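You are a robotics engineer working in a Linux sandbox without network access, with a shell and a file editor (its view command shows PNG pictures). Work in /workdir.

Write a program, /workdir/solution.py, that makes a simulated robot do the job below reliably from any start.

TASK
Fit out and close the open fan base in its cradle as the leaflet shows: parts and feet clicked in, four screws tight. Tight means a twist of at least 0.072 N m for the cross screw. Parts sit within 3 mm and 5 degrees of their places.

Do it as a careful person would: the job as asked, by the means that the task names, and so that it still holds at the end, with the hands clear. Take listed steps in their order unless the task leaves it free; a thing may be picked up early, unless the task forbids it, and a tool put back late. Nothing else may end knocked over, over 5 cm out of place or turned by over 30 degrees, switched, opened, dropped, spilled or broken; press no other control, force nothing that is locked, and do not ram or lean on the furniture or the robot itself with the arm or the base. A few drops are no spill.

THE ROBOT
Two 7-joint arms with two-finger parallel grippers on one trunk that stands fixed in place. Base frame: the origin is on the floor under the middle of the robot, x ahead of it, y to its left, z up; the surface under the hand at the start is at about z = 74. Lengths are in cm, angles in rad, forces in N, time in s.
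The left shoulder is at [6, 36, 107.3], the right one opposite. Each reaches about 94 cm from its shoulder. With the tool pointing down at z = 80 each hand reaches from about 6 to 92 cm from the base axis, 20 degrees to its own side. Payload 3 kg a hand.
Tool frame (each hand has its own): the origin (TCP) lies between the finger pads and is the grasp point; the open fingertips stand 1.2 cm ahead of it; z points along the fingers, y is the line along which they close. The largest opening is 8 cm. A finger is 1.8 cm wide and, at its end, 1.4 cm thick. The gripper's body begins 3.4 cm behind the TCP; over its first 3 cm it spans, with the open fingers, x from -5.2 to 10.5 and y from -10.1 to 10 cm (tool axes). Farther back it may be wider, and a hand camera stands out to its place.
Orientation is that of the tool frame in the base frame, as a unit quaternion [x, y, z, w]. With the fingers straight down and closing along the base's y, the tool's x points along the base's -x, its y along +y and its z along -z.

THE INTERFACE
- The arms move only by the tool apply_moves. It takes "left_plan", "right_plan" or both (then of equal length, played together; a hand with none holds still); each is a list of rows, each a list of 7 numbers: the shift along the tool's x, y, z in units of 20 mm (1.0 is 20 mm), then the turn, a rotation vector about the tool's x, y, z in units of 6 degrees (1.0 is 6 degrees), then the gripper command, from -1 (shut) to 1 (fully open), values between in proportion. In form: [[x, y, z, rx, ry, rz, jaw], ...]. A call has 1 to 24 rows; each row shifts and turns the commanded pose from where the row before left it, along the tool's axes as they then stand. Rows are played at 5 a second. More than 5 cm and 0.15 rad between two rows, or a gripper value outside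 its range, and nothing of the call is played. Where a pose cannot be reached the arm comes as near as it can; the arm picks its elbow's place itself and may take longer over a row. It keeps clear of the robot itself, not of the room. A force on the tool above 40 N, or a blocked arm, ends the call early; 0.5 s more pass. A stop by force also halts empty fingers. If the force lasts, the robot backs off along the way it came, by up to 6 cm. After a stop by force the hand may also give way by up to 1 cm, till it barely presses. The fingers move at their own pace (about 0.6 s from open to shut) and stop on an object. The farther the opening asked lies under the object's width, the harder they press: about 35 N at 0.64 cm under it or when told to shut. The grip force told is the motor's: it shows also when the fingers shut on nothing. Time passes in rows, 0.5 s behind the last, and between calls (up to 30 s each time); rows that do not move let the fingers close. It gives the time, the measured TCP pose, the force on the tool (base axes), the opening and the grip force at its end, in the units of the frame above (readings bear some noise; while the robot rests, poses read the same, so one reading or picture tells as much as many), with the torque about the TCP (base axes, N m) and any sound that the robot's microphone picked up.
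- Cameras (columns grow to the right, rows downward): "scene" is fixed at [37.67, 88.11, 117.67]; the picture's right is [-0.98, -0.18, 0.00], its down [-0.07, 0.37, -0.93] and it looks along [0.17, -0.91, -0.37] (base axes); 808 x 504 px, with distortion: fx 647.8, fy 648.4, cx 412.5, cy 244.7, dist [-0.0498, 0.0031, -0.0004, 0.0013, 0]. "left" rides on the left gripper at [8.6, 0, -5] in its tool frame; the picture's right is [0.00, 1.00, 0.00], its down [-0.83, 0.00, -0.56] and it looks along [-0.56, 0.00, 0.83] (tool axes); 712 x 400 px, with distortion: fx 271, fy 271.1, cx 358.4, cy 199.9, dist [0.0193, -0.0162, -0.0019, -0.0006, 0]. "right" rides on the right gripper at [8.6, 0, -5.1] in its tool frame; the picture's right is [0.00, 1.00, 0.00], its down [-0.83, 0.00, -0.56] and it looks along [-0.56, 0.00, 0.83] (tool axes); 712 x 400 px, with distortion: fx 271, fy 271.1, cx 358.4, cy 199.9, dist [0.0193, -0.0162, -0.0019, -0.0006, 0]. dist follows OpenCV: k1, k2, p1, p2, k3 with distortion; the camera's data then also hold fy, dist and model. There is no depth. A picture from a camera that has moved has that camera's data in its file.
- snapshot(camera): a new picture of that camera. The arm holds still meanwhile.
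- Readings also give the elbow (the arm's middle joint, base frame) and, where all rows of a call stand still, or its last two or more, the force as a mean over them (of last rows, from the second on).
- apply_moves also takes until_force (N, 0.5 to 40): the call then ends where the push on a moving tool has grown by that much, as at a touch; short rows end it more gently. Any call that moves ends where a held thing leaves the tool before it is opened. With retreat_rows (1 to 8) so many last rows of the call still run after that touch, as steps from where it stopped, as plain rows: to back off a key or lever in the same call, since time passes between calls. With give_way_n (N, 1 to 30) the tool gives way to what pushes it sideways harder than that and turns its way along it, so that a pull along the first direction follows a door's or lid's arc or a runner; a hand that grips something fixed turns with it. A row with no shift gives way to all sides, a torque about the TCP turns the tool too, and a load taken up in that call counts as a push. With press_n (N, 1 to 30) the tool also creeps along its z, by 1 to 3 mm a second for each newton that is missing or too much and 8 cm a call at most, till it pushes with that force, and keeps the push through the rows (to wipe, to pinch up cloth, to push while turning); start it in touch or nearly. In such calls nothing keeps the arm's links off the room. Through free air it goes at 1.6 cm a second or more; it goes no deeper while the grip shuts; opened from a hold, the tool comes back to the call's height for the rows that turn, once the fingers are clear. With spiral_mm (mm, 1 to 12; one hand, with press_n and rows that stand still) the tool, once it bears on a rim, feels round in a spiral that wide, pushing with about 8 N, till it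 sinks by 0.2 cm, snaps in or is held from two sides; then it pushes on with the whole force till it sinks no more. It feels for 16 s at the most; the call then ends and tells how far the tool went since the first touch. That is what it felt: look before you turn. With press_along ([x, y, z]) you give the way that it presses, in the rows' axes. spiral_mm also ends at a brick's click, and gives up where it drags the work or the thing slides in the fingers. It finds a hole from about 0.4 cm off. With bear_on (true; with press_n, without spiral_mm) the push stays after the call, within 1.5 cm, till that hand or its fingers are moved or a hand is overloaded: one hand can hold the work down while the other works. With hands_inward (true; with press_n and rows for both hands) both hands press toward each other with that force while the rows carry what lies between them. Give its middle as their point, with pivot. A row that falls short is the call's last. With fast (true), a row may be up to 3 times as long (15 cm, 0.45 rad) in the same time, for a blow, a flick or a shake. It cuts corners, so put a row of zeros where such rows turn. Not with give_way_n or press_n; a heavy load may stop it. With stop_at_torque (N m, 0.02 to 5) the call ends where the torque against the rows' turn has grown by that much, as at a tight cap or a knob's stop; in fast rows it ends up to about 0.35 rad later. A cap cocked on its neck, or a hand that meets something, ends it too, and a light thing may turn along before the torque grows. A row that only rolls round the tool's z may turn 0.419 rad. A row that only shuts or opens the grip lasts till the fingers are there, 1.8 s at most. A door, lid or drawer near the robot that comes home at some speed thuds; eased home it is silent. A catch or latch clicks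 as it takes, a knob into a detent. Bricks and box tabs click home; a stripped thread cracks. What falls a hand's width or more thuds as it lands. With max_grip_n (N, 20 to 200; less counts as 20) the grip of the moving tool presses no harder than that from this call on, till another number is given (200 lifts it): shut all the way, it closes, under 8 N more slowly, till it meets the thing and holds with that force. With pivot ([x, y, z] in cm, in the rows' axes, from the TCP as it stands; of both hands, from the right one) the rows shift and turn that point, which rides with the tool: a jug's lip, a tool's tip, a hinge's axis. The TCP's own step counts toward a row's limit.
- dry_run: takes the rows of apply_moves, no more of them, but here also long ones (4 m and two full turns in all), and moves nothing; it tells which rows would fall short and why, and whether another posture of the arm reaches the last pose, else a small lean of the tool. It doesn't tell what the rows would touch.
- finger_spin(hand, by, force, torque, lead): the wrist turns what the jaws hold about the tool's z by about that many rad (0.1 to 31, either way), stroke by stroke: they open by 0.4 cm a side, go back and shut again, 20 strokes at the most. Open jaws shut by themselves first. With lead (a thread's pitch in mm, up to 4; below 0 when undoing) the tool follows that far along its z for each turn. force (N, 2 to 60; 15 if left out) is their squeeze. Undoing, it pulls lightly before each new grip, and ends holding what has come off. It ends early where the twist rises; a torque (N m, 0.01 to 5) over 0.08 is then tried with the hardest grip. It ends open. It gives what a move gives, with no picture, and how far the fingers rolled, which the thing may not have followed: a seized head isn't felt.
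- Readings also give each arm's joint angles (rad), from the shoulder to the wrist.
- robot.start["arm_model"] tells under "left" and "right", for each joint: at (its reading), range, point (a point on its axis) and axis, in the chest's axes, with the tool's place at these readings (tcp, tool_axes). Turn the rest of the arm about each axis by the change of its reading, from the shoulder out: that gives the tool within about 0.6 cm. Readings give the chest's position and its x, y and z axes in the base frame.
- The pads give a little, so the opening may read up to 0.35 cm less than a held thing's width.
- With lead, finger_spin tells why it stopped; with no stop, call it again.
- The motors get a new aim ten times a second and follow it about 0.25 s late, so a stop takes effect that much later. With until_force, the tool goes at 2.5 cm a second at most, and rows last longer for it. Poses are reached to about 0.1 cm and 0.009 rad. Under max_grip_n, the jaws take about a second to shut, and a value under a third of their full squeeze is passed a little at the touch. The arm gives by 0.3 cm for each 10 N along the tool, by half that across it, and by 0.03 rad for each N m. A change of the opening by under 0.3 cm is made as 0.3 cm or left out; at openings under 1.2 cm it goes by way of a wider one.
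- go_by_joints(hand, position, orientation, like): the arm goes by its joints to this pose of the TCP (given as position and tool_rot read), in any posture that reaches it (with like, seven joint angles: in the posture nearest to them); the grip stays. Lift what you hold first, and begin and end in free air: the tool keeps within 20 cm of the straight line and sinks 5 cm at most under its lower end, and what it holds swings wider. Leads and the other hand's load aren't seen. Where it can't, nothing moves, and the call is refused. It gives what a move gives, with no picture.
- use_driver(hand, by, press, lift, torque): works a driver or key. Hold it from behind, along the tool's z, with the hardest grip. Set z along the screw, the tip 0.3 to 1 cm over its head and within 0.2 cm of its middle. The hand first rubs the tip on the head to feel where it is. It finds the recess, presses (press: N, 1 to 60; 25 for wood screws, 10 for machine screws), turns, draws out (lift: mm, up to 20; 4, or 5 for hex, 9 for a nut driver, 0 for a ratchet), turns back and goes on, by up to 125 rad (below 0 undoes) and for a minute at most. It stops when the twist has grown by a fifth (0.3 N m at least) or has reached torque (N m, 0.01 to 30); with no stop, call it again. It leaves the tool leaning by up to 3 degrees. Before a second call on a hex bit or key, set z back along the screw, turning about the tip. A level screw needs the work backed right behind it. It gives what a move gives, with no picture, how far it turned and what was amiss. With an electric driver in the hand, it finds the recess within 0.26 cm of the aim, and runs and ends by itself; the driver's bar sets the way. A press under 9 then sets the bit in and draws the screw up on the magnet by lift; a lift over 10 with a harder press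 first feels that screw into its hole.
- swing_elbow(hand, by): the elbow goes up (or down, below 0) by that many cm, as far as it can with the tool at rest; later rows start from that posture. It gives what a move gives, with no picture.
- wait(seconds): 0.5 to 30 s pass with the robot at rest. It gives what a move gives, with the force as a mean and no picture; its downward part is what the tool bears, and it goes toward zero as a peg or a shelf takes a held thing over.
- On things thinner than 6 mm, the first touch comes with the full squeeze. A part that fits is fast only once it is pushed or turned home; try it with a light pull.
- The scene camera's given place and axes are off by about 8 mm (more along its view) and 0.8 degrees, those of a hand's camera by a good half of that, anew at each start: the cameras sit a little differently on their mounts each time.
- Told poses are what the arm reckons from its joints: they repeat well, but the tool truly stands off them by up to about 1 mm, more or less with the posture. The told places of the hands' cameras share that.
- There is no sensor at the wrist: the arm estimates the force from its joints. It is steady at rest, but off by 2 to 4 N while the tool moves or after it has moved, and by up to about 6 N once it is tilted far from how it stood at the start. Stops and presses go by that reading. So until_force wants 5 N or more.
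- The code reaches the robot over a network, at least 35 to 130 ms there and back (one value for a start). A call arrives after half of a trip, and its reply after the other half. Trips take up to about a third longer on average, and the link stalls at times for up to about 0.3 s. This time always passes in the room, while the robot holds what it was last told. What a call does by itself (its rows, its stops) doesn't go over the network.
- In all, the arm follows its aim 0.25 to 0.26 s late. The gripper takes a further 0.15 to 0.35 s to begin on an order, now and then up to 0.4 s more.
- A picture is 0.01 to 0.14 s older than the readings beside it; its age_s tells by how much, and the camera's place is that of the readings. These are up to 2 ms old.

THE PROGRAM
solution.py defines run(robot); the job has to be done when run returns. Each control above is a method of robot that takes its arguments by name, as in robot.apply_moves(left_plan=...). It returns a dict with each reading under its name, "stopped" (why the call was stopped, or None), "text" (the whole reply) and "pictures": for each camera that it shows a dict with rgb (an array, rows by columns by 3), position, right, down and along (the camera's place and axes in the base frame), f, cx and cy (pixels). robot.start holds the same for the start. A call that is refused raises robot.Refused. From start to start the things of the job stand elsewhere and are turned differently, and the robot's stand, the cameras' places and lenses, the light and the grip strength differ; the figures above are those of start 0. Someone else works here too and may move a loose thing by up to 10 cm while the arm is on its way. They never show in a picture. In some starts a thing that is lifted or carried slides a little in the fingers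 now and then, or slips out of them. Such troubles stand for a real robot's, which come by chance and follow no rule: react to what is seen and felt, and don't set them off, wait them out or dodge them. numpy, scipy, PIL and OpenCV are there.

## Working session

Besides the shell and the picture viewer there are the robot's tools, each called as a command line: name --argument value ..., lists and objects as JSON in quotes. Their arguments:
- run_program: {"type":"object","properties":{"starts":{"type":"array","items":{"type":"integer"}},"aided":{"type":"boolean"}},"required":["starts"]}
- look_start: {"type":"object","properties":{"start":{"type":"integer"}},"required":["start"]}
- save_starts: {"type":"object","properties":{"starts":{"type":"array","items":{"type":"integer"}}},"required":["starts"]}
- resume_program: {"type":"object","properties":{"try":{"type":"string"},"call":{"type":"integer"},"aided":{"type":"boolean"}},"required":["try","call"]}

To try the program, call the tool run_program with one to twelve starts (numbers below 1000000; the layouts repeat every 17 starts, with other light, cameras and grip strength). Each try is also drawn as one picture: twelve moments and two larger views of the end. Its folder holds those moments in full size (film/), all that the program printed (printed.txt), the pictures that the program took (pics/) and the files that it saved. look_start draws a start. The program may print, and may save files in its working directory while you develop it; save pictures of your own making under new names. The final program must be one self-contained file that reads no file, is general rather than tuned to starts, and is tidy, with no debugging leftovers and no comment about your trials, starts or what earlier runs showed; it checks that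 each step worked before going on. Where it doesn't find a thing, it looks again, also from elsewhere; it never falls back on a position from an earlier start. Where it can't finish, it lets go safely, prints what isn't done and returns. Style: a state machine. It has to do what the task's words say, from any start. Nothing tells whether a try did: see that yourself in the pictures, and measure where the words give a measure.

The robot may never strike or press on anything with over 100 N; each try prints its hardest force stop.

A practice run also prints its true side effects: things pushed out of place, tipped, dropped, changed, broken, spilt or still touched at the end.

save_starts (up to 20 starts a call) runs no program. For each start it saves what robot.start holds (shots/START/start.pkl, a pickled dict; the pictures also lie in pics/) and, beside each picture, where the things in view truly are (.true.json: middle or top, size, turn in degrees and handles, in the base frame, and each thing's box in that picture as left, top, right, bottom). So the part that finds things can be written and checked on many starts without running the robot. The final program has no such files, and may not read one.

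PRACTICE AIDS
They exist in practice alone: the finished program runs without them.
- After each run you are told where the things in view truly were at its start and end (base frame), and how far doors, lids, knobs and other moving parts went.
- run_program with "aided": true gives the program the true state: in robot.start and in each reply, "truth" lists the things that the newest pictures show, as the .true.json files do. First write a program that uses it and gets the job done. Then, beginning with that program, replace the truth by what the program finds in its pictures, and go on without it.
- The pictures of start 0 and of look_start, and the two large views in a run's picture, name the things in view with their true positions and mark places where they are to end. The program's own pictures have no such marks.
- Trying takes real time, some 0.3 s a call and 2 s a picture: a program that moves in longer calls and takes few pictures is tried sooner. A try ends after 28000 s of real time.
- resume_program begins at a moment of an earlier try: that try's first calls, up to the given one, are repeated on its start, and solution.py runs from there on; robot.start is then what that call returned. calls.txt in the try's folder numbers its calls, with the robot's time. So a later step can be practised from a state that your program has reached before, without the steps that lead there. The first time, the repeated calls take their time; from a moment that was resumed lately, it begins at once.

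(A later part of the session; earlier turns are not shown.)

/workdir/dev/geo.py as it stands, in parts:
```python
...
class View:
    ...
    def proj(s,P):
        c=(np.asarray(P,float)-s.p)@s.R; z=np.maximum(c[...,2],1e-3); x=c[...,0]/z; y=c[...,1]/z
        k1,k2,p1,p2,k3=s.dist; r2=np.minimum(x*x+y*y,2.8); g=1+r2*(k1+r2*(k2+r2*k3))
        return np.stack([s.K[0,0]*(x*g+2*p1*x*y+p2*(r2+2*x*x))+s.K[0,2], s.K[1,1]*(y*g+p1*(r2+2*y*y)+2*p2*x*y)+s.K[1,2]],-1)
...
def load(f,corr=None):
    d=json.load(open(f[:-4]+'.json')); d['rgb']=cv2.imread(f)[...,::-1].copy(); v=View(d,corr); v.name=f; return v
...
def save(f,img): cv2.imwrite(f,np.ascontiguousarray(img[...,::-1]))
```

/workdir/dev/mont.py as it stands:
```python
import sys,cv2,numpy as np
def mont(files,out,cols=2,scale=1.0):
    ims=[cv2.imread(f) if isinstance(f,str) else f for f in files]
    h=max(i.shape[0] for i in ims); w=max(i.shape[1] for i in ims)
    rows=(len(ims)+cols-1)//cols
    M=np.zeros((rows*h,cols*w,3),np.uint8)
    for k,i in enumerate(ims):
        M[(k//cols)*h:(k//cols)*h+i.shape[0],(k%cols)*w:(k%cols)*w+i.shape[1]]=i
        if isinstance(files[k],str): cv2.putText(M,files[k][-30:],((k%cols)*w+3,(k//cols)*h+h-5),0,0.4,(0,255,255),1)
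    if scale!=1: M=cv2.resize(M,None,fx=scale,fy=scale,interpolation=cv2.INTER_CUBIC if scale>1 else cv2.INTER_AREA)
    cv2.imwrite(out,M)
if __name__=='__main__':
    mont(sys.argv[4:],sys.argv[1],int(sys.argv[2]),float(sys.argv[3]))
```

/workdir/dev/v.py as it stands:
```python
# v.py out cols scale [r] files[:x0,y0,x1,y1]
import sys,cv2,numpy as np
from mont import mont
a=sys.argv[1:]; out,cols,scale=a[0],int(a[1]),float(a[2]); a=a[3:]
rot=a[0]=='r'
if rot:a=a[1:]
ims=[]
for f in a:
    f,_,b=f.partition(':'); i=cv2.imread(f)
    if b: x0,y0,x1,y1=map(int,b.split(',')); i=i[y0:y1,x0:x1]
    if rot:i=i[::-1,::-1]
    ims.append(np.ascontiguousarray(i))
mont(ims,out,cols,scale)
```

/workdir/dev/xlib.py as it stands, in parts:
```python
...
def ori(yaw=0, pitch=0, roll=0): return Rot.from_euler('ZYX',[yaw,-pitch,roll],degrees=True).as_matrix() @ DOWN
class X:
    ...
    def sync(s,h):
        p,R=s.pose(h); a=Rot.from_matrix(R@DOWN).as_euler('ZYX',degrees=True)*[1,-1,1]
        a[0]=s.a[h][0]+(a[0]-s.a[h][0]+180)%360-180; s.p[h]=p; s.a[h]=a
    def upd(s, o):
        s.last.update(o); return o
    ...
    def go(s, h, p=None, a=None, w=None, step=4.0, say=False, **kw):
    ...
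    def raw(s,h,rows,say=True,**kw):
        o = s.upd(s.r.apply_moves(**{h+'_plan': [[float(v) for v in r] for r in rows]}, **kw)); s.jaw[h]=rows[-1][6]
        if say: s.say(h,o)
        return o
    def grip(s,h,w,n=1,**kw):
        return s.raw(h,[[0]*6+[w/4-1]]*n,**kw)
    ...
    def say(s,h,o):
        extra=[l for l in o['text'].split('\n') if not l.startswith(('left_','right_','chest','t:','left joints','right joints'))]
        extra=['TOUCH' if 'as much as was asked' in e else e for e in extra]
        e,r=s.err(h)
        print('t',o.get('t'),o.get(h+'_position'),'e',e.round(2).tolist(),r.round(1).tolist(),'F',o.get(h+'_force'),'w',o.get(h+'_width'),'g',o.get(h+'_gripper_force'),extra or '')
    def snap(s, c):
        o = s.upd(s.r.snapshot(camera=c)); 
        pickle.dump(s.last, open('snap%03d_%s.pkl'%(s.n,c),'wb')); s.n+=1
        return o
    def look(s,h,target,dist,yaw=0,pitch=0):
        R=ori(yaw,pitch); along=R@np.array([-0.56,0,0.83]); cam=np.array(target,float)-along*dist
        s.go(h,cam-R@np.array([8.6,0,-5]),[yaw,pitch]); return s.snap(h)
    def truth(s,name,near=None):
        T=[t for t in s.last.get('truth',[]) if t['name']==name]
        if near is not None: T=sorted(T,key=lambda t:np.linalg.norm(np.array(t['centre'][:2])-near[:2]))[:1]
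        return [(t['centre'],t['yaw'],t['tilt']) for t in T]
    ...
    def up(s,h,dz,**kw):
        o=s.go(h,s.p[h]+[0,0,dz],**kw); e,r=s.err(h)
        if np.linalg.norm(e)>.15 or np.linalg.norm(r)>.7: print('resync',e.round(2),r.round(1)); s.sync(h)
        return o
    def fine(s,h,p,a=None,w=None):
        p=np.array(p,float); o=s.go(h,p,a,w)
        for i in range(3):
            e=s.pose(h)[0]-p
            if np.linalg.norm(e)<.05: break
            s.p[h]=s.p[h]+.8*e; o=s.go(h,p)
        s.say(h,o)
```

View /tmp/a.png

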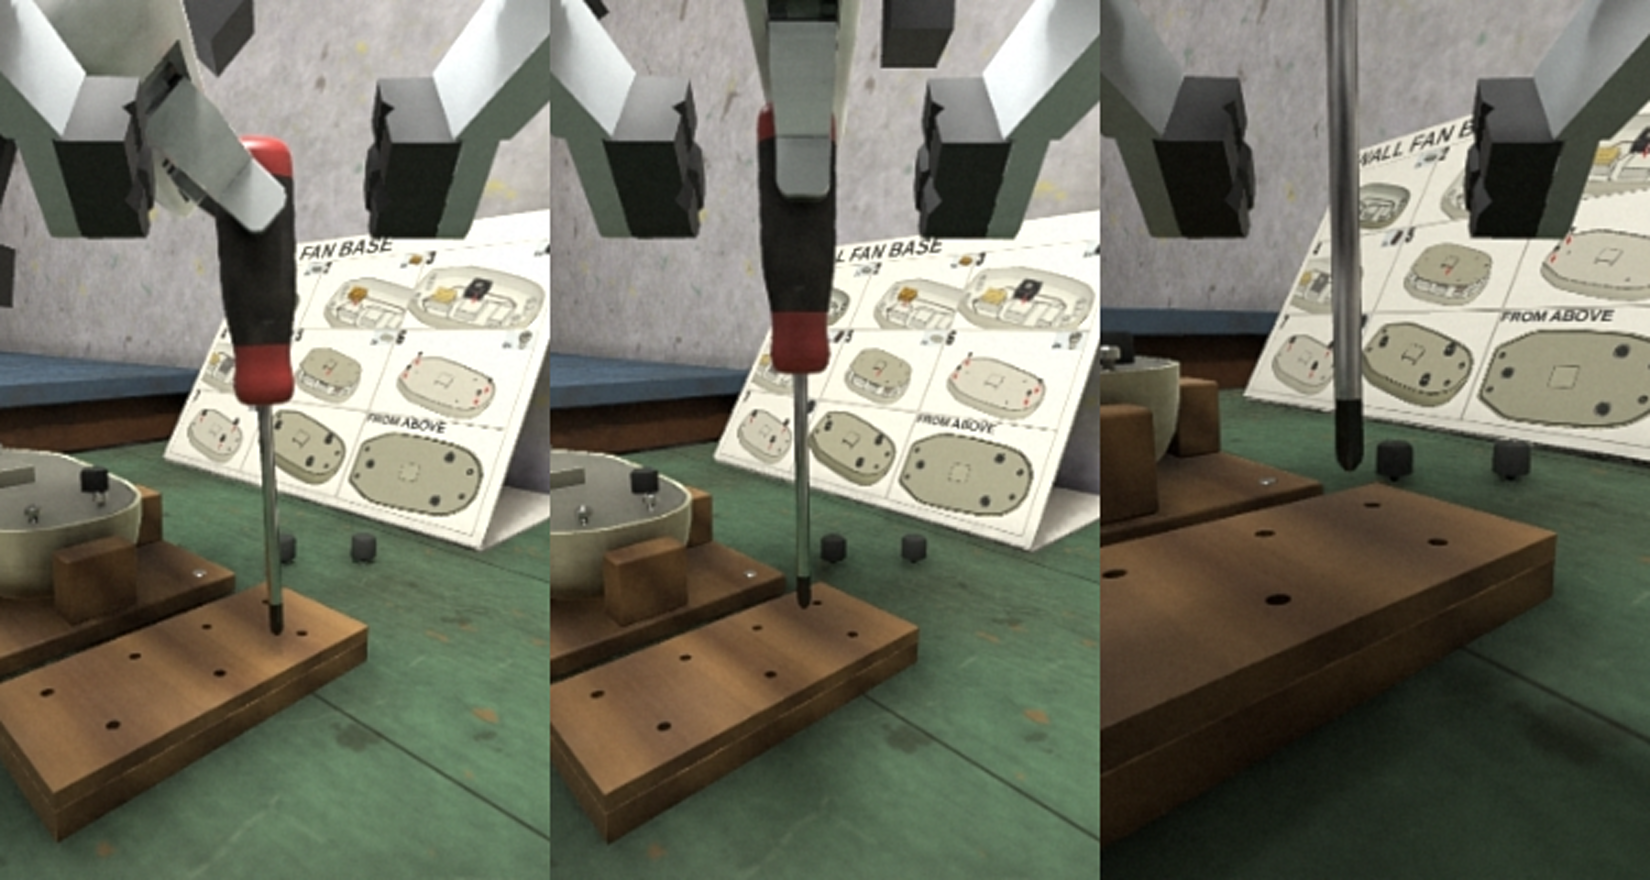

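View /tmp/b.png

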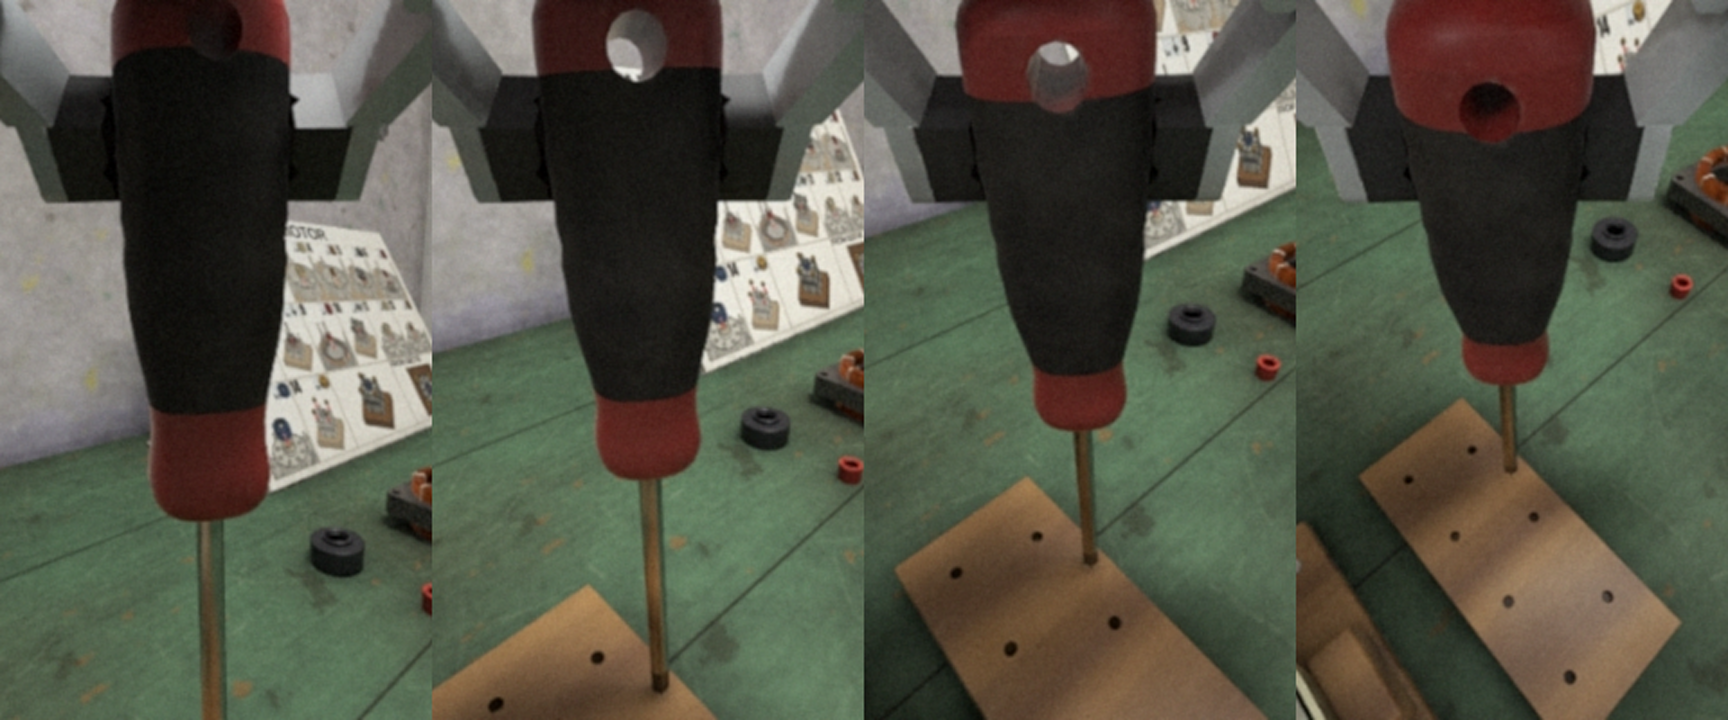

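```bash
cd /workdir/dev && cat > t2.py <<'EOF'
from geo import *
import pickle
cl=pickle.load(open('ba1.pkl','rb'))[0]; cr=pickle.load(open('cr0.pkl','rb'))
print(cr)
d='../runs/015_start0/'
S=pickle.load(open(d+'snap022_right.pkl','rb'))
p=np.array(S['left_position']); R=Rot.from_quat(S['left_tool_rot']).as_matrix()
ims=[]
for f,c,pl in (('371_right',cr,0),('373_right',cr,0),('370_left',cl,1)):
    v=load(d+'pics/'+f+'.png',c)
    res=.02
    a=np.arange(-3,3,res); z=np.arange(-5,20,res)
    P=np.zeros((len(z),len(a),3)); P[...,pl]=a[None]; P[...,2]=z[:,None]
    uv=v.proj(P@R.T+p).astype(np.float32); im=cv2.remap(v.rgb,uv[...,0],uv[...,1],cv2.INTER_CUBIC)
    im=(255*(im/255)**.6).astype(np.uint8)
    im[::6,::50]=(0,255,255); im[::50,::6]=(0,255,255); im[::2,150]=(255,255,0); ims.append(im)
save('/tmp/a.png',np.hstack(ims))
EOF
python t2.py; python v.py /tmp/b.png 2 7 r ../runs/015_start0/pics/347_right.png:380,270,480,400 ../runs/015_start0/pics/371_right.png:235,270,335,400
```

```text
[-7.54244071e-02 -1.15032563e-01  2.06778797e-01 -6.10170426e-03
 -2.73016285e-03 -6.32461056e-06]
```

View /tmp/a.png

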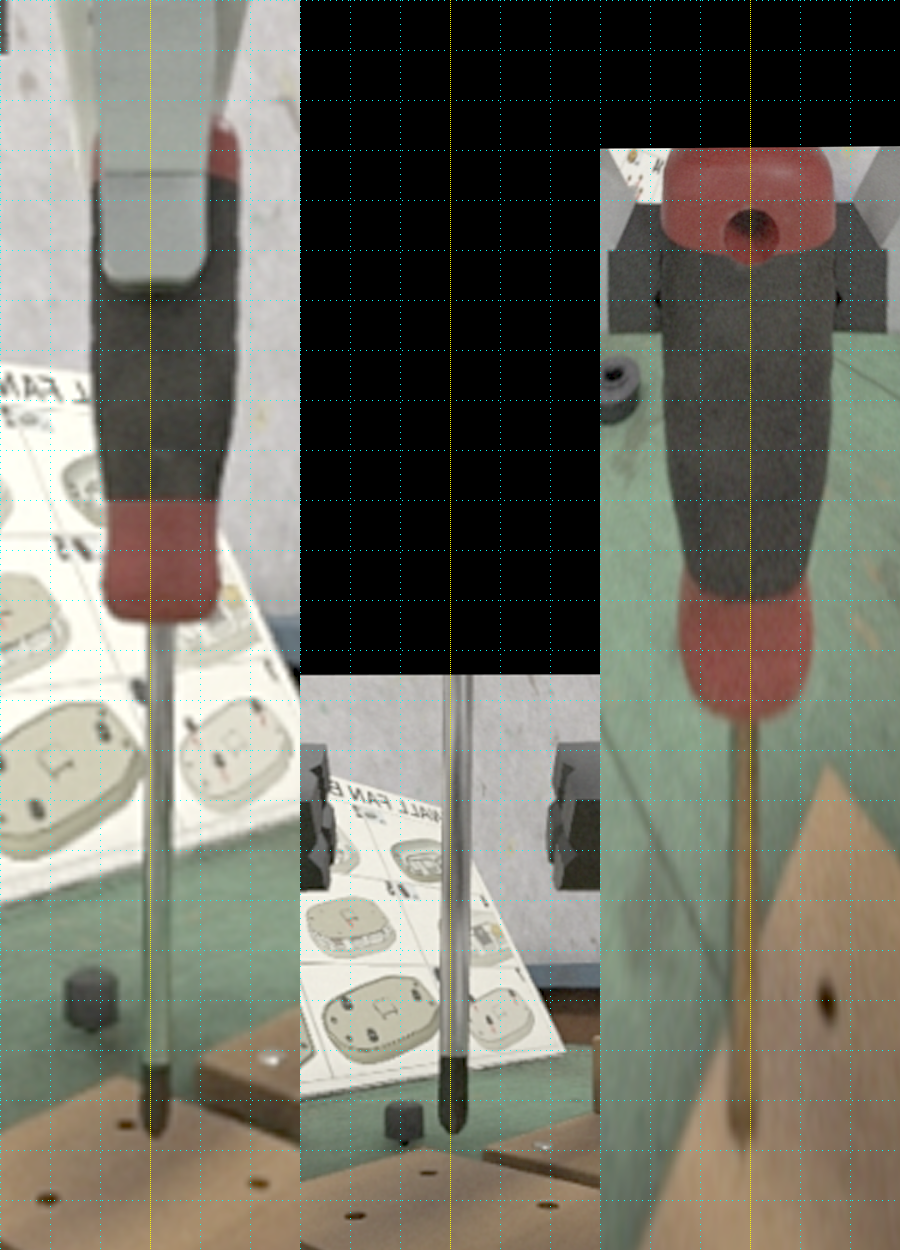

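```bash
cd /workdir
cat > dev/e6.py <<'EOF'
def run(robot):
    x=X(robot); L='left'; R='right'
    a=[-42,0,0]; tip=np.array([.07,-.2,17.68])
    x.up(L,6)
    for S in ([57.1,1.6],[61.1,1.6],[61.7,21.1]):
        S=np.array([*S,80.7])
        x.go(L,S+[0,0,3]-ori(*a)@tip,a); x.snap(L)
        S=np.array(x.truth('cross screw',np.array(S))[0][0])+[0,0,.8]
        x.fine(L,S+[0,0,.5]-ori(*a)@tip,a); x.snap(L)
        if S[1]<5:
            x.look(R,S+[0,0,1],18,70,30); x.go(R,[45,-30,100],0)
        for k in range(4):
            o=x.upd(robot.use_driver(hand=L,by=100,press=10,lift=4,torque=.12)); x.say(L,o); print(o['left_moment'],o['left_joint angles'])
            x.snap(L); print(x.truth('cross screw',S),x.truth('open fan base'))
            if 'grown' in o['text'] or 'recess' in o['text']: break
        x.sync(L); x.up(L,3); x.go(L,None,a); x.snap(L)
EOF
cat dev/xlib.py dev/e6.py > solution.py; tail -1 runs/015_start0/calls.txt
```

```text
327 616.0 s apply_moves
```

resume_program --try "015_start0" --call 327 --aided true

```text
start 0: the program crashed; ended at 946 s after 37 calls; force stops 0; side effects: fb driver is still touched; picture: runs/016_start0/film.png
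truly, at the start (base frame, cm): hanger plate middle [77.2, 11.0, 74.6], turned -88.0 degrees; run capacitor middle [66.2, 35.2, 74.9], turned 99.0 degrees; speed switch middle [40.8, 10.6, 75.0], turned -137.0 degrees; terminal block middle [46.1, 19.6, 74.9], turned 15.0 degrees; cross screw middle [45.8, -16.2, 74.8], turned -137.0 degrees; cross screw middle [78.0, 11.7, 76.1], turned -107.0 degrees; cross screw middle [44.9, -8.1, 74.8], turned 162.0 degrees; cross screw middle [45.2, 8.5, 74.8], turned -24.0 degrees; rubber foot middle [76.3, 8.2, 75.1], turned 172.0 degrees; rubber foot middle [77.6, -5.3, 75.0], turned 141.0 degrees; rubber foot middle [73.2, -1.6, 75.0], turned 88.0 degrees; red screwdriver middle [57.7, -23.3, 75.5], turned -18.0 degrees; open fan base middle [59.0, 11.0, 77.5], turned -90.0 degrees; sleeve bush middle [58.5, -31.5, 74.7], turned -90.0 degrees; felt ring middle [52.5, -31.5, 74.7], turned -90.0 degrees; shaft spacer middle [64.5, -31.5, 74.6], turned -90.0 degrees
truly, at the end (base frame, cm): hanger plate middle [58.9, 11.2, 80.3], turned -92.0 degrees; cross screw middle [56.7, 1.8, 79.8], turned 66.0 degrees; cross screw middle [60.7, 1.7, 79.5], turned 64.0 degrees; cross screw middle [61.8, 21.1, 79.9], turned 161.0 degrees; cross screw middle [56.8, 21.3, 79.4], turned -80.0 degrees; rubber foot middle [62.4, 5.6, 80.3], turned 168.0 degrees; rubber foot middle [77.6, -5.3, 75.0], turned 141.0 degrees; rubber foot middle [73.2, -1.6, 75.0], turned 88.0 degrees; red screwdriver middle [60.4, 1.6, 93.5], turned -93.0 degrees; felt ring middle [52.5, -31.5, 74.7], turned -90.0 degrees; open fan base middle [58.9, 11.1, 77.5], turned -92.0 degrees; sleeve bush middle [58.5, -31.5, 74.7], turned -90.0 degrees; studded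 end shield middle [55.0, -42.0, 78.1], turned -84.0 degrees; shaft spacer middle [64.5, -31.5, 74.6], turned -90.0 degrees; wound stator middle [67.5, -42.0, 75.9], turned -95.0 degrees; black bush cover middle [71.0, -31.5, 75.0], turned 90.0 degrees
ows no thread']
[0.11, -0.06, -0.13] [0.291, 0.33, 0.333, 1.876, -0.117, 0.983, -3.04]
[([56.6, 1.8, 79.8], 66.0, 0)] [([59.0, 11.1, 77.5], -92.0, 0)]
t 753.8 [56.94, 1.37, 98.16] e [-0.35, -0.33, -0.72] [-0.9, -1.4, -52.9] F [-0.6, -1.2, 0.8] w 3.15 g 29.4 ['turned: 0.0', 'stopped: the bit has found no recess']
[0.2, -0.12, 0.0] [0.36, 0.291, 0.25, 1.937, -0.075, 0.897, -1.012]
[([56.6, 1.8, 79.8], 66.0, 0)] [([59.0, 11.1, 77.5], -92.0, 0)]
t 760.8 [60.81, 1.69, 99.02] e [0.02, -0.01, 0.14] [0.0, 0.0, 0.1] F [-0.5, 0.2, 6.9] w 3.15 g 29.4 
t 832.6 [60.59, 1.51, 99.29] e [-0.2, -0.19, 0.41] [1.4, -2.0, 168.2] F [-0.9, 0.2, -2.0] w 3.11 g 28.6 ['turned: 9.652']
[0.22, 0.06, -0.29] [-0.077, 0.492, 0.749, 1.738, -0.386, 1.087, -3.274]
[([60.6, 1.6, 79.8], 53.0, 0)] [([59.0, 11.1, 77.5], -92.0, 0)]
t 857.7 [60.56, 2.37, 99.14] e [-0.23, 0.67, 0.26] [1.7, -1.6, 176.3] F [-0.8, 0.0, -1.8] w 3.11 g 27.9 ['turned: 6.37', 'stopped: it turns freely and follows no thread']
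[0.22, -0.23, -0.15] [-0.106, 0.483, 0.763, 1.759, -0.379, 1.077, -3.149]
[([60.6, 1.6, 79.8], 53.0, 0)] [([59.0, 11.1, 77.5], -92.0, 0)]
t 916.8 [60.65, 1.83, 99.77] e [-0.14, 0.13, 0.89] [3.1, -4.0, 162.7] F [-0.7, 0.5, -2.0] w 3.11 g 28.3 ['turned: 12.113']
[0.15, -0.07, -0.07] [-0.129, 0.531, 0.826, 1.703, -0.447, 1.159, -3.339]
[([60.9, 1.7, 79.6], -53.0, 0)] [([59.0, 11.2, 77.5], -91.0, 0)]
t 942.5 [60.47, 2.54, 99.11] e [-0.32, 0.84, 0.23] [3.5, -4.3, 170.7] F [-1.3, -0.6, -1.9] w 3.11 g 29.0 ['turned: 4.224', 'stopped: the bit has found no recess']
[0.24, -0.15, 0.0] [-0.131, 0.518, 0.808, 1.73, -0.428, 1.141, -3.215]
[([60.7, 1.7, 79.5], 64.0, 0)] [([58.9, 11.1, 77.5], -92.0, 0)]
t 945.5 [60.5, 2.7, 102.13] e [0.0, 0.0, 0.0] [-0.0, -0.0, -0.0] F [-1.3, 0.3, -0.1] w 3.11 g 28.8 ['left hand out of reach, approached as far as the arm can: row 7 (row 7: joint 7 at its end (1 is at the shoulder); short by 0.1 cm and 0.105 rad)']
Traceback (most recent call last):
  File "solution.py", line 93, in run
    x.sync(L); x.up(L,3); x.go(L,None,a); x.snap(L)
                          ~~~~^^^^^^^^^^
  File "solution.py", line 39, in go
    if bad and 'until_force' not in kw: raise RuntimeError('short')
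                                        ^^^^^^^^^^^^^^^^^^^^^^^^^^^
RuntimeError: short
```

```bash
cd /workdir/dev; head -12 ../runs/016_start0/printed.txt | cut -c1-250; ls ../runs/016_start0/pics/*.png | xargs -n1 basename | tr '\n' ' '; F=($(ls ../runs/016_start0/pics/*_right.png)); G=($(ls ../runs/016_start0/pics/*_left.png)); python v.py /tmp/a.png 2 4 r ${F[0]}:260,110,460,300 ${F[1]}:260,110,460,300; python v.py /tmp/b.png 5 3 r $(for g in ${G[@]}; do echo $g:305,90,415,200; done)
```

```text
t 622.2 [57.28, 1.69, 98.84] e [-0.01, -0.01, -0.04] [-0.1, -0.2, 0.2] F [-0.2, -0.9, -1.1] w 3.15 g 29.8 
t 690.9 [57.11, 1.09, 98.32] e [-0.18, -0.61, -0.56] [-2.2, 0.9, -170.8] F [-0.7, 0.2, -2.3] w 3.15 g 29.2 ['turned: 6.685', 'stopped: it turns freely and follows no thread']
[0.11, -0.06, -0.13] [0.291, 0.33, 0.333, 1.876, -0.117, 0.983, -3.04]
[([56.6, 1.8, 79.8], 66.0, 0)] [([59.0, 11.1, 77.5], -92.0, 0)]
t 753.8 [56.94, 1.37, 98.16] e [-0.35, -0.33, -0.72] [-0.9, -1.4, -52.9] F [-0.6, -1.2, 0.8] w 3.15 g 29.4 ['turned: 0.0', 'stopped: the bit has found no recess']
[0.2, -0.12, 0.0] [0.36, 0.291, 0.25, 1.937, -0.075, 0.897, -1.012]
[([56.6, 1.8, 79.8], 66.0, 0)] [([59.0, 11.1, 77.5], -92.0, 0)]
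t 760.8 [60.81, 1.69, 99.02] e [0.02, -0.01, 0.14] [0.0, 0.0, 0.1] F [-0.5, 0.2, 6.9] w 3.15 g 29.4 
t 832.6 [60.59, 1.51, 99.29] e [-0.2, -0.19, 0.41] [1.4, -2.0, 168.2] F [-0.9, 0.2, -2.0] w 3.11 g 28.6 ['turned: 9.652']
[0.22, 0.06, -0.29] [-0.077, 0.492, 0.749, 1.738, -0.386, 1.087, -3.274]
[([60.6, 1.6, 79.8], 53.0, 0)] [([59.0, 11.1, 77.5], -92.0, 0)]
t 857.7 [60.56, 2.37, 99.14] e [-0.23, 0.67, 0.26] [1.7, -1.6, 176.3] F [-0.8, 0.0, -1.8] w 3.11 g 27.9 ['turned: 6.37', 'stopped: it turns freely and follows no thread']
379_left.png 383_left.png 385_right.png 389_left.png 392_left.png 395_left.png 397_left.png 402_left.png 404_right.png 408_left.png 410_left.png 413_left.png 415_left.png 
```

View /tmp/a.png

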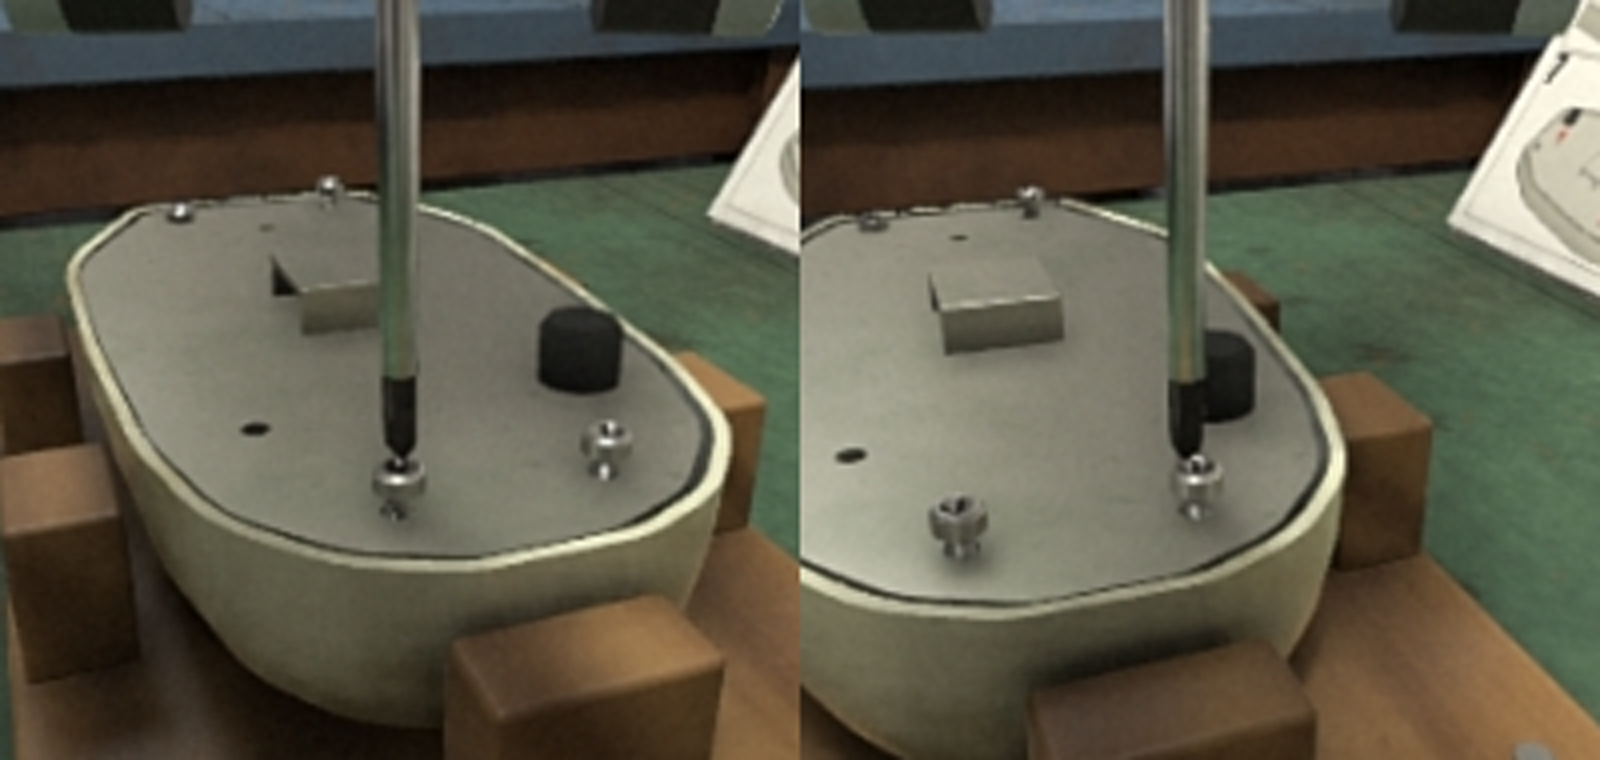

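View /tmp/b.png

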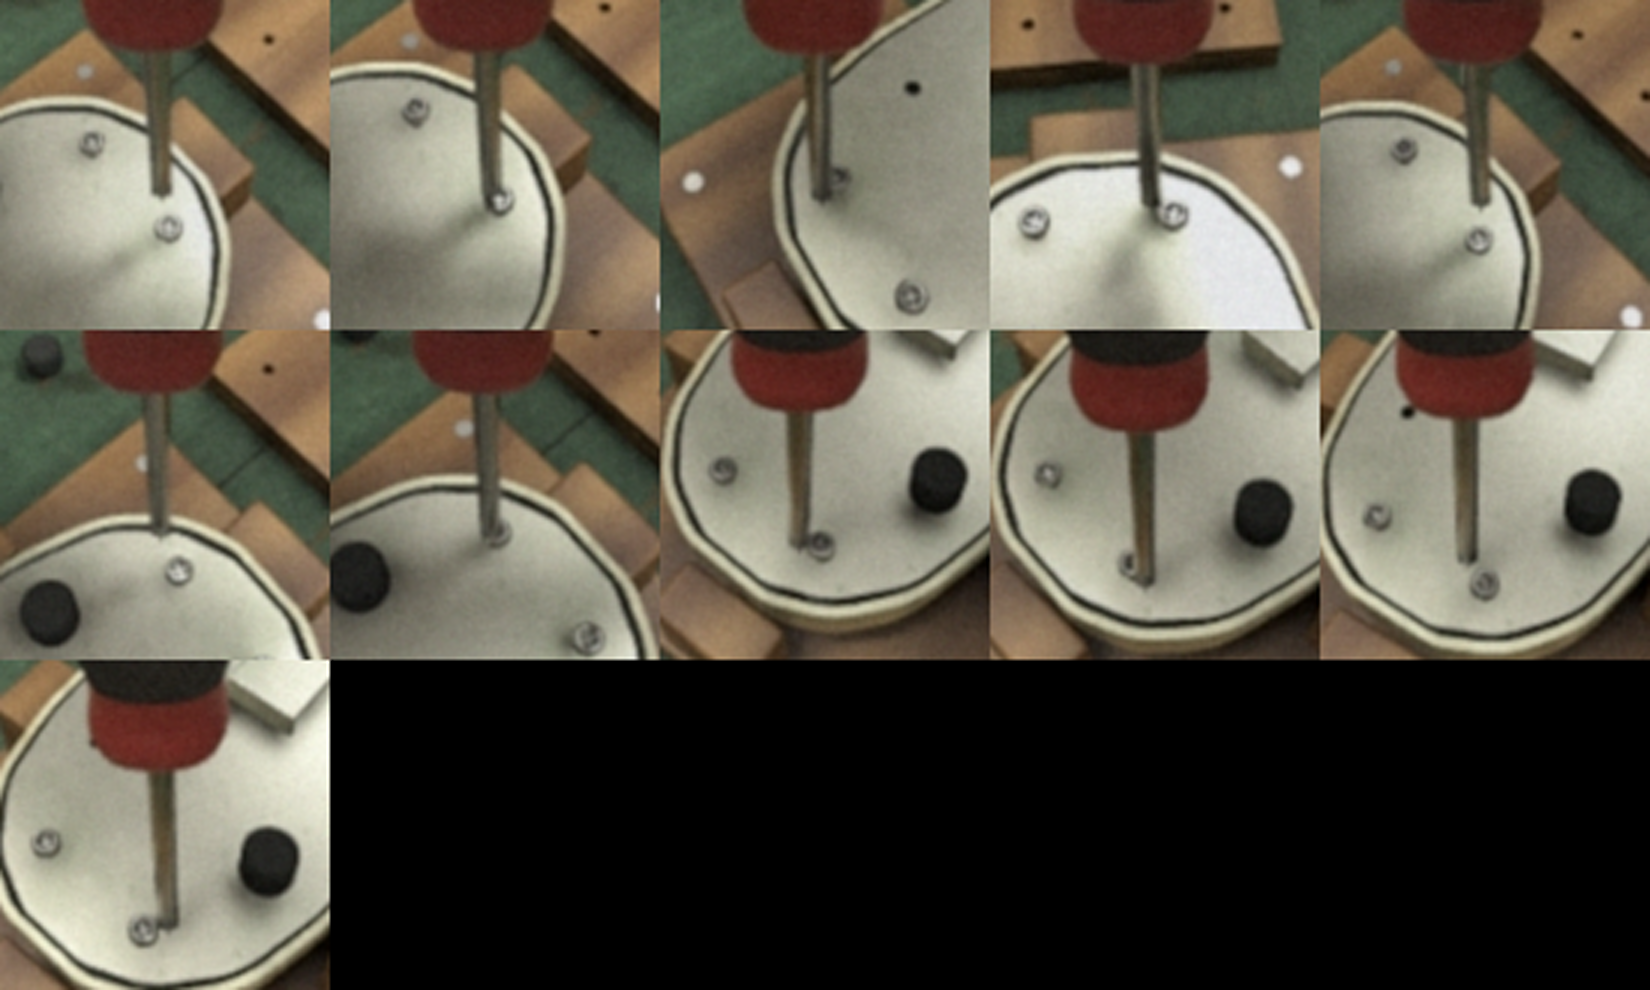

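```bash
cd /workdir && for r in 008 009 012; do echo == $r; sed -n '/^def run/,$p' runs/${r}_start0/solution.py; cut -c1-260 runs/${r}_start0/printed.txt | tail -32; done
```

```text
== 008
def run(robot):
    x=X(robot); L='left'
    P=np.array([59.1,10.93,0])
    x.go(L,[45.2,8.5,88],0,2.5)
    x.fine(L,[45.15,8.5,76.55])
    x.grip(L,0); x.up(L,9); x.snap(L); print(x.truth('cross screw',x.p[L]),x.pose(L)[0])
    H=P+[-2.5,10.12,0]
    x.go(L,H+[0,0,85]); x.fine(L,H+[0,0,82.6]); x.snap(L); print(x.truth('cross screw',x.p[L]))
    x.go(L,H+[0,0,80.8],step=.2,until_force=6,say=True)
    x.snap(L); print(x.truth('cross screw',x.p[L]))
    x.press(L,6,spiral_mm=2)
    x.snap(L); print(x.truth('cross screw',x.p[L]))
    for i in range(3):
        o=x.upd(robot.finger_spin(hand=L,by=20,lead=1.0,torque=0.08,force=30)); x.say(L,o); print(o['left_moment'])
        x.snap(L); print(x.truth('cross screw',x.p[L]))
t 158.2 [45.14, 8.54, 76.54] e [-0.01, 0.04, -0.01] [-0.1, -0.3, 0.0] F [-0.8, 0.3, -1.0] w 2.48 g 0.1 
t 159.3 [45.14, 8.54, 76.54] e [-0.01, 0.04, -0.01] [-0.1, -0.3, 0.0] F [-0.8, 0.3, -0.9] w 0.73 g 34.9 
resync [-0.09  0.1  -0.07] [-0.1 -0.2  0. ]
[([45.6, 8.6, 84.0], -28.0, 2)] [45.06  8.6  85.48]
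t 163.6 [56.6, 21.05, 82.56] e [0.0, 0.0, -0.04] [-0.0, -0.1, 0.0] F [0.4, 0.1, -0.1] w 0.78 g 35.1 
[([57.1, 21.0, 81.1], -28.0, 2)]
t 165.2 [56.63, 21.07, 82.09] e [0.03, 0.02, 0.0] [-0.0, -0.1, 0.0] F [-2.2, 0.6, -0.7] w 0.78 g 35.3 ['TOUCH']
[([57.1, 21.1, 80.6], -28.0, 2)]
t 182.4 [56.58, 21.25, 82.07] e [-0.02, 0.2, -0.02] [-0.3, -0.2, -1.0] F [-3.3, 0.3, 5.3] w 0.78 g 35.2 ['the left tool went since the first touch: [-0.08, 0.19, 0.0]']
[([57.1, 21.2, 80.6], -28.0, 2)]
t 256.1 [56.66, 21.14, 81.12] e [0.06, 0.09, -0.95] [-1.4, -0.2, 133.7] F [-1.2, -0.2, -0.5] w 1.49 g 0.1 ['fingers rolled: 20.001', 'strokes: 8']
[-0.1, 0.13, -0.04]
[([56.5, 21.3, 79.6], -127.0, 0)]
t 310.2 [56.55, 21.14, 81.16] e [-0.05, 0.09, -0.91] [-1.1, -0.6, 118.1] F [-0.7, 0.0, 1.0] w 1.47 g 0.1 ['fingers rolled: 4.608', 'strokes: 8', 'stopped: the twist at the wrist rose to the torque asked for']
[-0.01, -0.16, 0.12]
[([56.3, 21.2, 79.6], -74.0, 0)]
t 371.1 [56.39, 21.05, 81.15] e [-0.21, 0.0, -0.92] [-0.9, -0.0, 129.4] F [-1.3, 0.3, -0.4] w 1.55 g 0.0 ['fingers rolled: 11.694', 'strokes: 7']
[0.08, -0.18, -0.05]
[([56.2, 21.2, 79.4], -64.0, 0)]
== 009
def run(robot):
    x=X(robot); L='left'
    if x.a[L][0]<-200: x.a[L][0]+=360
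    x.up(L,8); x.go(L,[55,5,92],0,5.5); x.sync(L)
    x.go('right',[35,-55,110],0)
    th=-19; d=np.array([np.cos(np.radians(th)),np.sin(np.radians(th)),0]); G=np.array([57.66,-23.3,75.55])-7.9*d
    a=[th-180,-42,0]; z=ori(*a)[:,2]; G=G-0.3*z
    x.go(L,G+[0,0,10],[th-180,0]); x.go(L,None,a)
    x.go(L,G+[0,0,2],say=True)
    x.go(L,G,step=.3,until_force=6,say=True)
    x.grip(L,0); x.up(L,6); x.snap(L); print(x.truth('red screwdriver'))
    H=np.array([58.96+.5,11-22.92,75.8])
    x.up(L,16)
    x.go(L,H+[0,0,21],[th-180,48],say=True)
    x.snap(L); print(x.truth('red screwdriver')); x.snap('scene')
t 380.0 [49.91, -20.73, 77.82] e [-0.09, -0.07, 0.05] [-0.1, 0.2, -0.0] F [-2.2, -0.8, 0.2] w 5.54 g 0.1 
t 381.9 [49.88, -20.64, 75.82] e [-0.12, 0.02, 0.05] [-0.0, 0.2, -0.1] F [-1.1, 0.2, 0.9] w 5.54 g 0.0 
t 383.6 [49.86, -20.64, 75.82] e [-0.14, 0.02, 0.05] [-0.0, 0.3, -0.1] F [-0.9, 0.7, 0.9] w 3.25 g 35.0 
[([57.7, -23.3, 81.5], -19.0, 0)]
t 388.5 [56.78, -14.2, 96.97] e [0.0, 0.0, 0.0] [-0.0, 0.0, -0.0] F [-2.3, 0.2, -1.3] w 3.23 g 34.6 ['left hand out of reach, approached as far as the arm can: row 9 (row 9: the arm is stretched; short by 0.3 cm and 0.035 rad)']
Traceback (most recent call last):
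  File "solution.py", line 91, in run
    x.go(L,H+[0,0,21],[th-180,48],say=True)
    ~~~~^^^^^^^^^^^^^^^^^^^^^^^^^^^^^^^^^^^
  File "solution.py", line 39, in go
    if bad and 'until_force' not in kw: raise RuntimeError('short')
                                        ^^^^^^^^^^^^^^^^^^^^^^^^^^^
RuntimeError: short
== 012
def run(robot):
    x=X(robot); L='left'
    tip=np.array([-.31,-.27,18.3]); S=np.array([56.25,21.13,80.2])
    x.up(L,8); a=[-15,0,0]
    x.go(L,S+[0,0,5]-ori(*a)@tip,a)
    x.fine(L,S+[0,0,.6]-ori(*a)@tip,a); x.snap(L); print(x.truth('cross screw',S),x.truth('red screwdriver'))
    for tq in (.1,.1,.15,.25):
        o=x.upd(robot.use_driver(hand=L,by=30,press=10,lift=4,torque=tq)); x.say(L,o); print(o['left_moment'])
        x.snap(L); print(x.truth('cross screw',S),x.truth('red screwdriver'))
t 427.6 [56.0, 21.44, 99.08] e [-0.02, -0.03, -0.02] [-0.2, -0.3, -0.2] F [-0.6, 0.9, -1.9] w 3.11 g 30.1 
[([56.3, 21.1, 79.4], -38.0, 0)] [([55.6, 21.5, 90.6], -165.0, 90)]
t 446.2 [56.44, 21.26, 98.57] e [0.42, -0.21, -0.53] [0.2, 0.1, -34.7] F [-0.9, -0.7, 0.6] w 3.11 g 30.0 ['turned: 0.087', 'stopped: the twist has grown']
[0.17, -0.29, 0.11]
[([56.4, 21.2, 79.4], -50.0, 0)] [([56.1, 21.7, 90.1], 133.0, 88)]
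t 453.8 [56.56, 21.13, 98.57] e [0.54, -0.34, -0.53] [0.4, 0.2, -45.8] F [-2.3, -0.8, 1.2] w 3.11 g 30.1 ['turned: 0.0', 'stopped: the twist has grown']
[0.15, -0.26, -0.03]
[([56.4, 21.2, 79.4], -61.0, 0)] [([56.2, 21.7, 90.1], 125.0, 88)]
t 461.5 [56.5, 21.0, 98.59] e [0.48, -0.47, -0.51] [0.8, -0.2, -56.4] F [-1.3, 0.1, 0.2] w 3.11 g 30.1 ['turned: 0.0', 'stopped: the twist has grown']
[0.2, -0.05, 0.07]
[([56.5, 21.1, 79.4], -71.0, 0)] [([56.3, 21.6, 90.1], 102.0, 87)]
t 476.2 [56.53, 20.88, 98.56] e [0.51, -0.59, -0.54] [1.3, -0.4, -64.9] F [0.6, 0.4, 0.6] w 3.11 g 30.2 ['turned: 0.855', 'stopped: the twist has grown']
[0.03, -0.1, 0.14]
[([56.6, 21.1, 79.4], -80.0, 0)] [([56.5, 21.6, 90.1], 89.0, 87)]
```

```bash
cd /workdir/dev && python - <<'EOF'
from geo import *
best=[]
for f in glob.glob('../runs/00[23]_start0/pics/*.png'):
    v=load(f); P=np.array([91,11,85.]); uv=v.proj(P); d=np.linalg.norm(P-v.p)
    if 150<uv[0]<560 and 100<uv[1]<300 and (P-v.p)@v.R[:,2]>0: best.append((round(d),f,uv.round()))
best.sort(key=lambda b:b[0]); print(best[:4])
import subprocess; subprocess.run(['python','v.py','/tmp/a.png','1','2.2','r',best[0][1]])
EOF
```

```text
[(18, '../runs/002_start0/pics/009_left.png', array([282., 246.])), (19, '../runs/002_start0/pics/012_left.png', array([452., 251.])), (23, '../runs/002_start0/pics/004_left.png', array([321., 126.])), (23, '../runs/002_start0/pics/006_left.png', array([324., 126.]))]
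```

View /tmp/a.png

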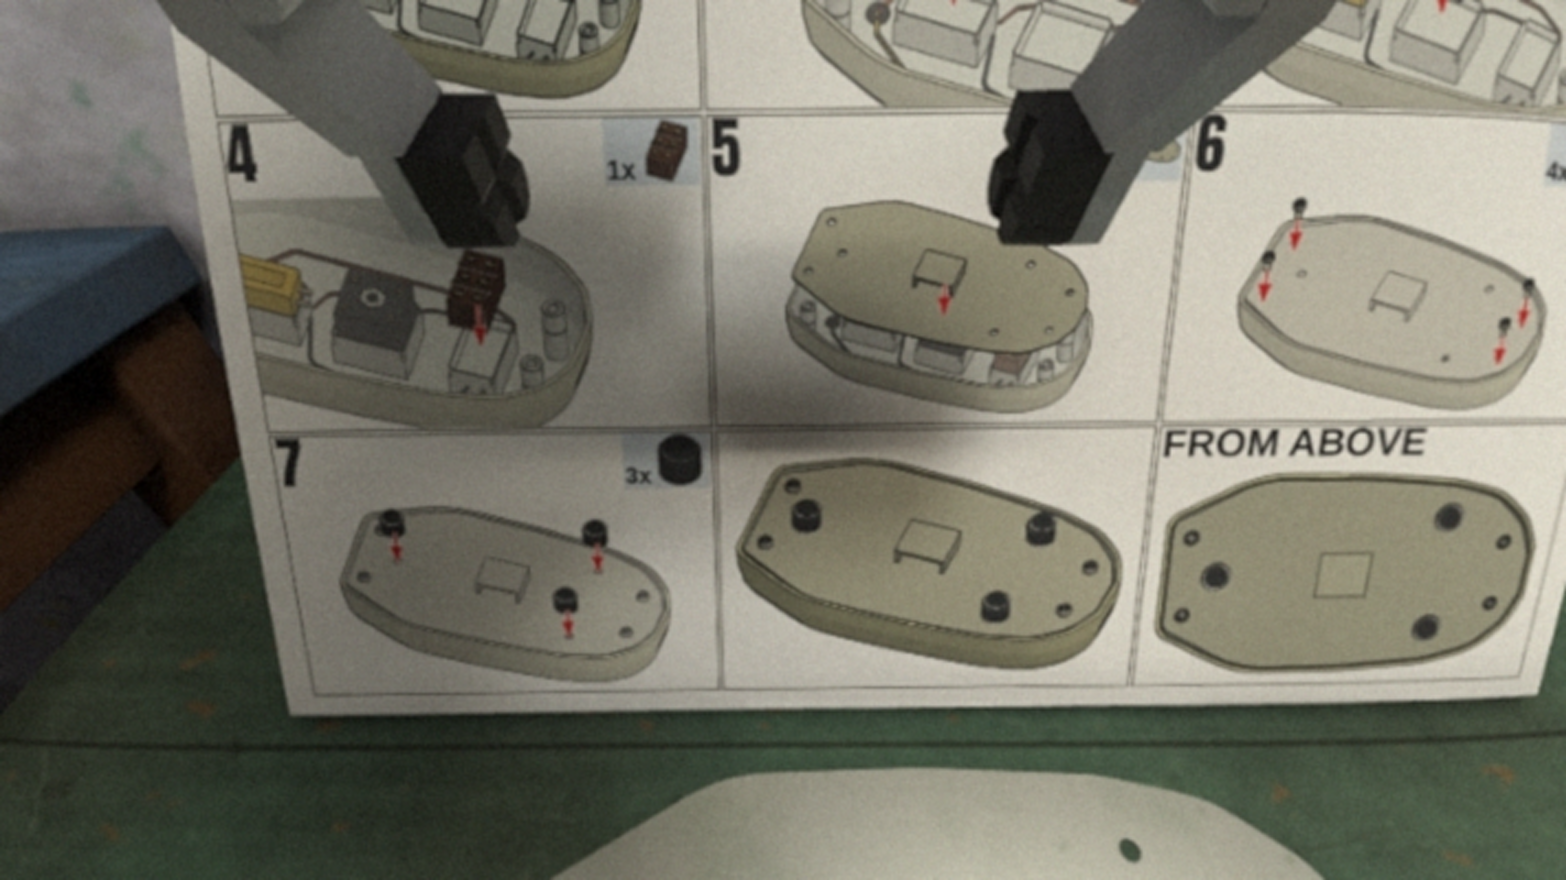

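```bash
cd /workdir
cat > dev/e7.py <<'EOF'
def run(robot):
    x=X(robot); L='left'; R='right'
    x.up(L,10); x.go(L,[45,35,105])
    x.go(R,[57.1,1.6,88],[200,0],2)
    M=lambda o:o['right_moment'][2]
    print('rest',[M(x.upd(robot.wait(seconds=.5))) for i in range(4)],[M(x.upd(robot.wait(seconds=3))) for i in range(3)])
    print(x.last['text'])
    print('cw',[M(x.go(R,None,x.a[R]-[3,0,0])) for i in range(6)])
    print('cw30',[M(x.go(R,None,x.a[R]-[30,0,0])) for i in range(8)])
    print('ccw',[M(x.go(R,None,x.a[R]+[3,0,0])) for i in range(6)])
    print('ccw30',[M(x.go(R,None,x.a[R]+[30,0,0])) for i in range(8)])
    def turn(deg,jaw,**kw):
        n=int(np.ceil(abs(deg)/20)); o=x.raw(R,[[0,0,0,0,0,deg/n/6,jaw]]*n,say=False,**kw); x.a[R][0]-=deg; return o
    x.snap(R); S=np.array(x.truth('cross screw',np.array([57.1,1.6]))[0][0]); print(x.truth('cross screw',S))
    x.fine(R,[S[0],S[1],81.25])
    for k in range(11):
        o=x.grip(R,0,say=False); w=o['right_width']; m=M(o)
        o=turn(240,-1); o2=x.grip(R,1.8,say=False); x.snap(R)
        print(k,o['t'],w,o['right_width'],m,M(o),M(o2),o['right_force'],x.truth('cross screw',S),x.truth('open fan base'))
        turn(-240,1.8/4-1)
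EOF
cat dev/xlib.py dev/e7.py > solution.py
```

```text
(no output)
```

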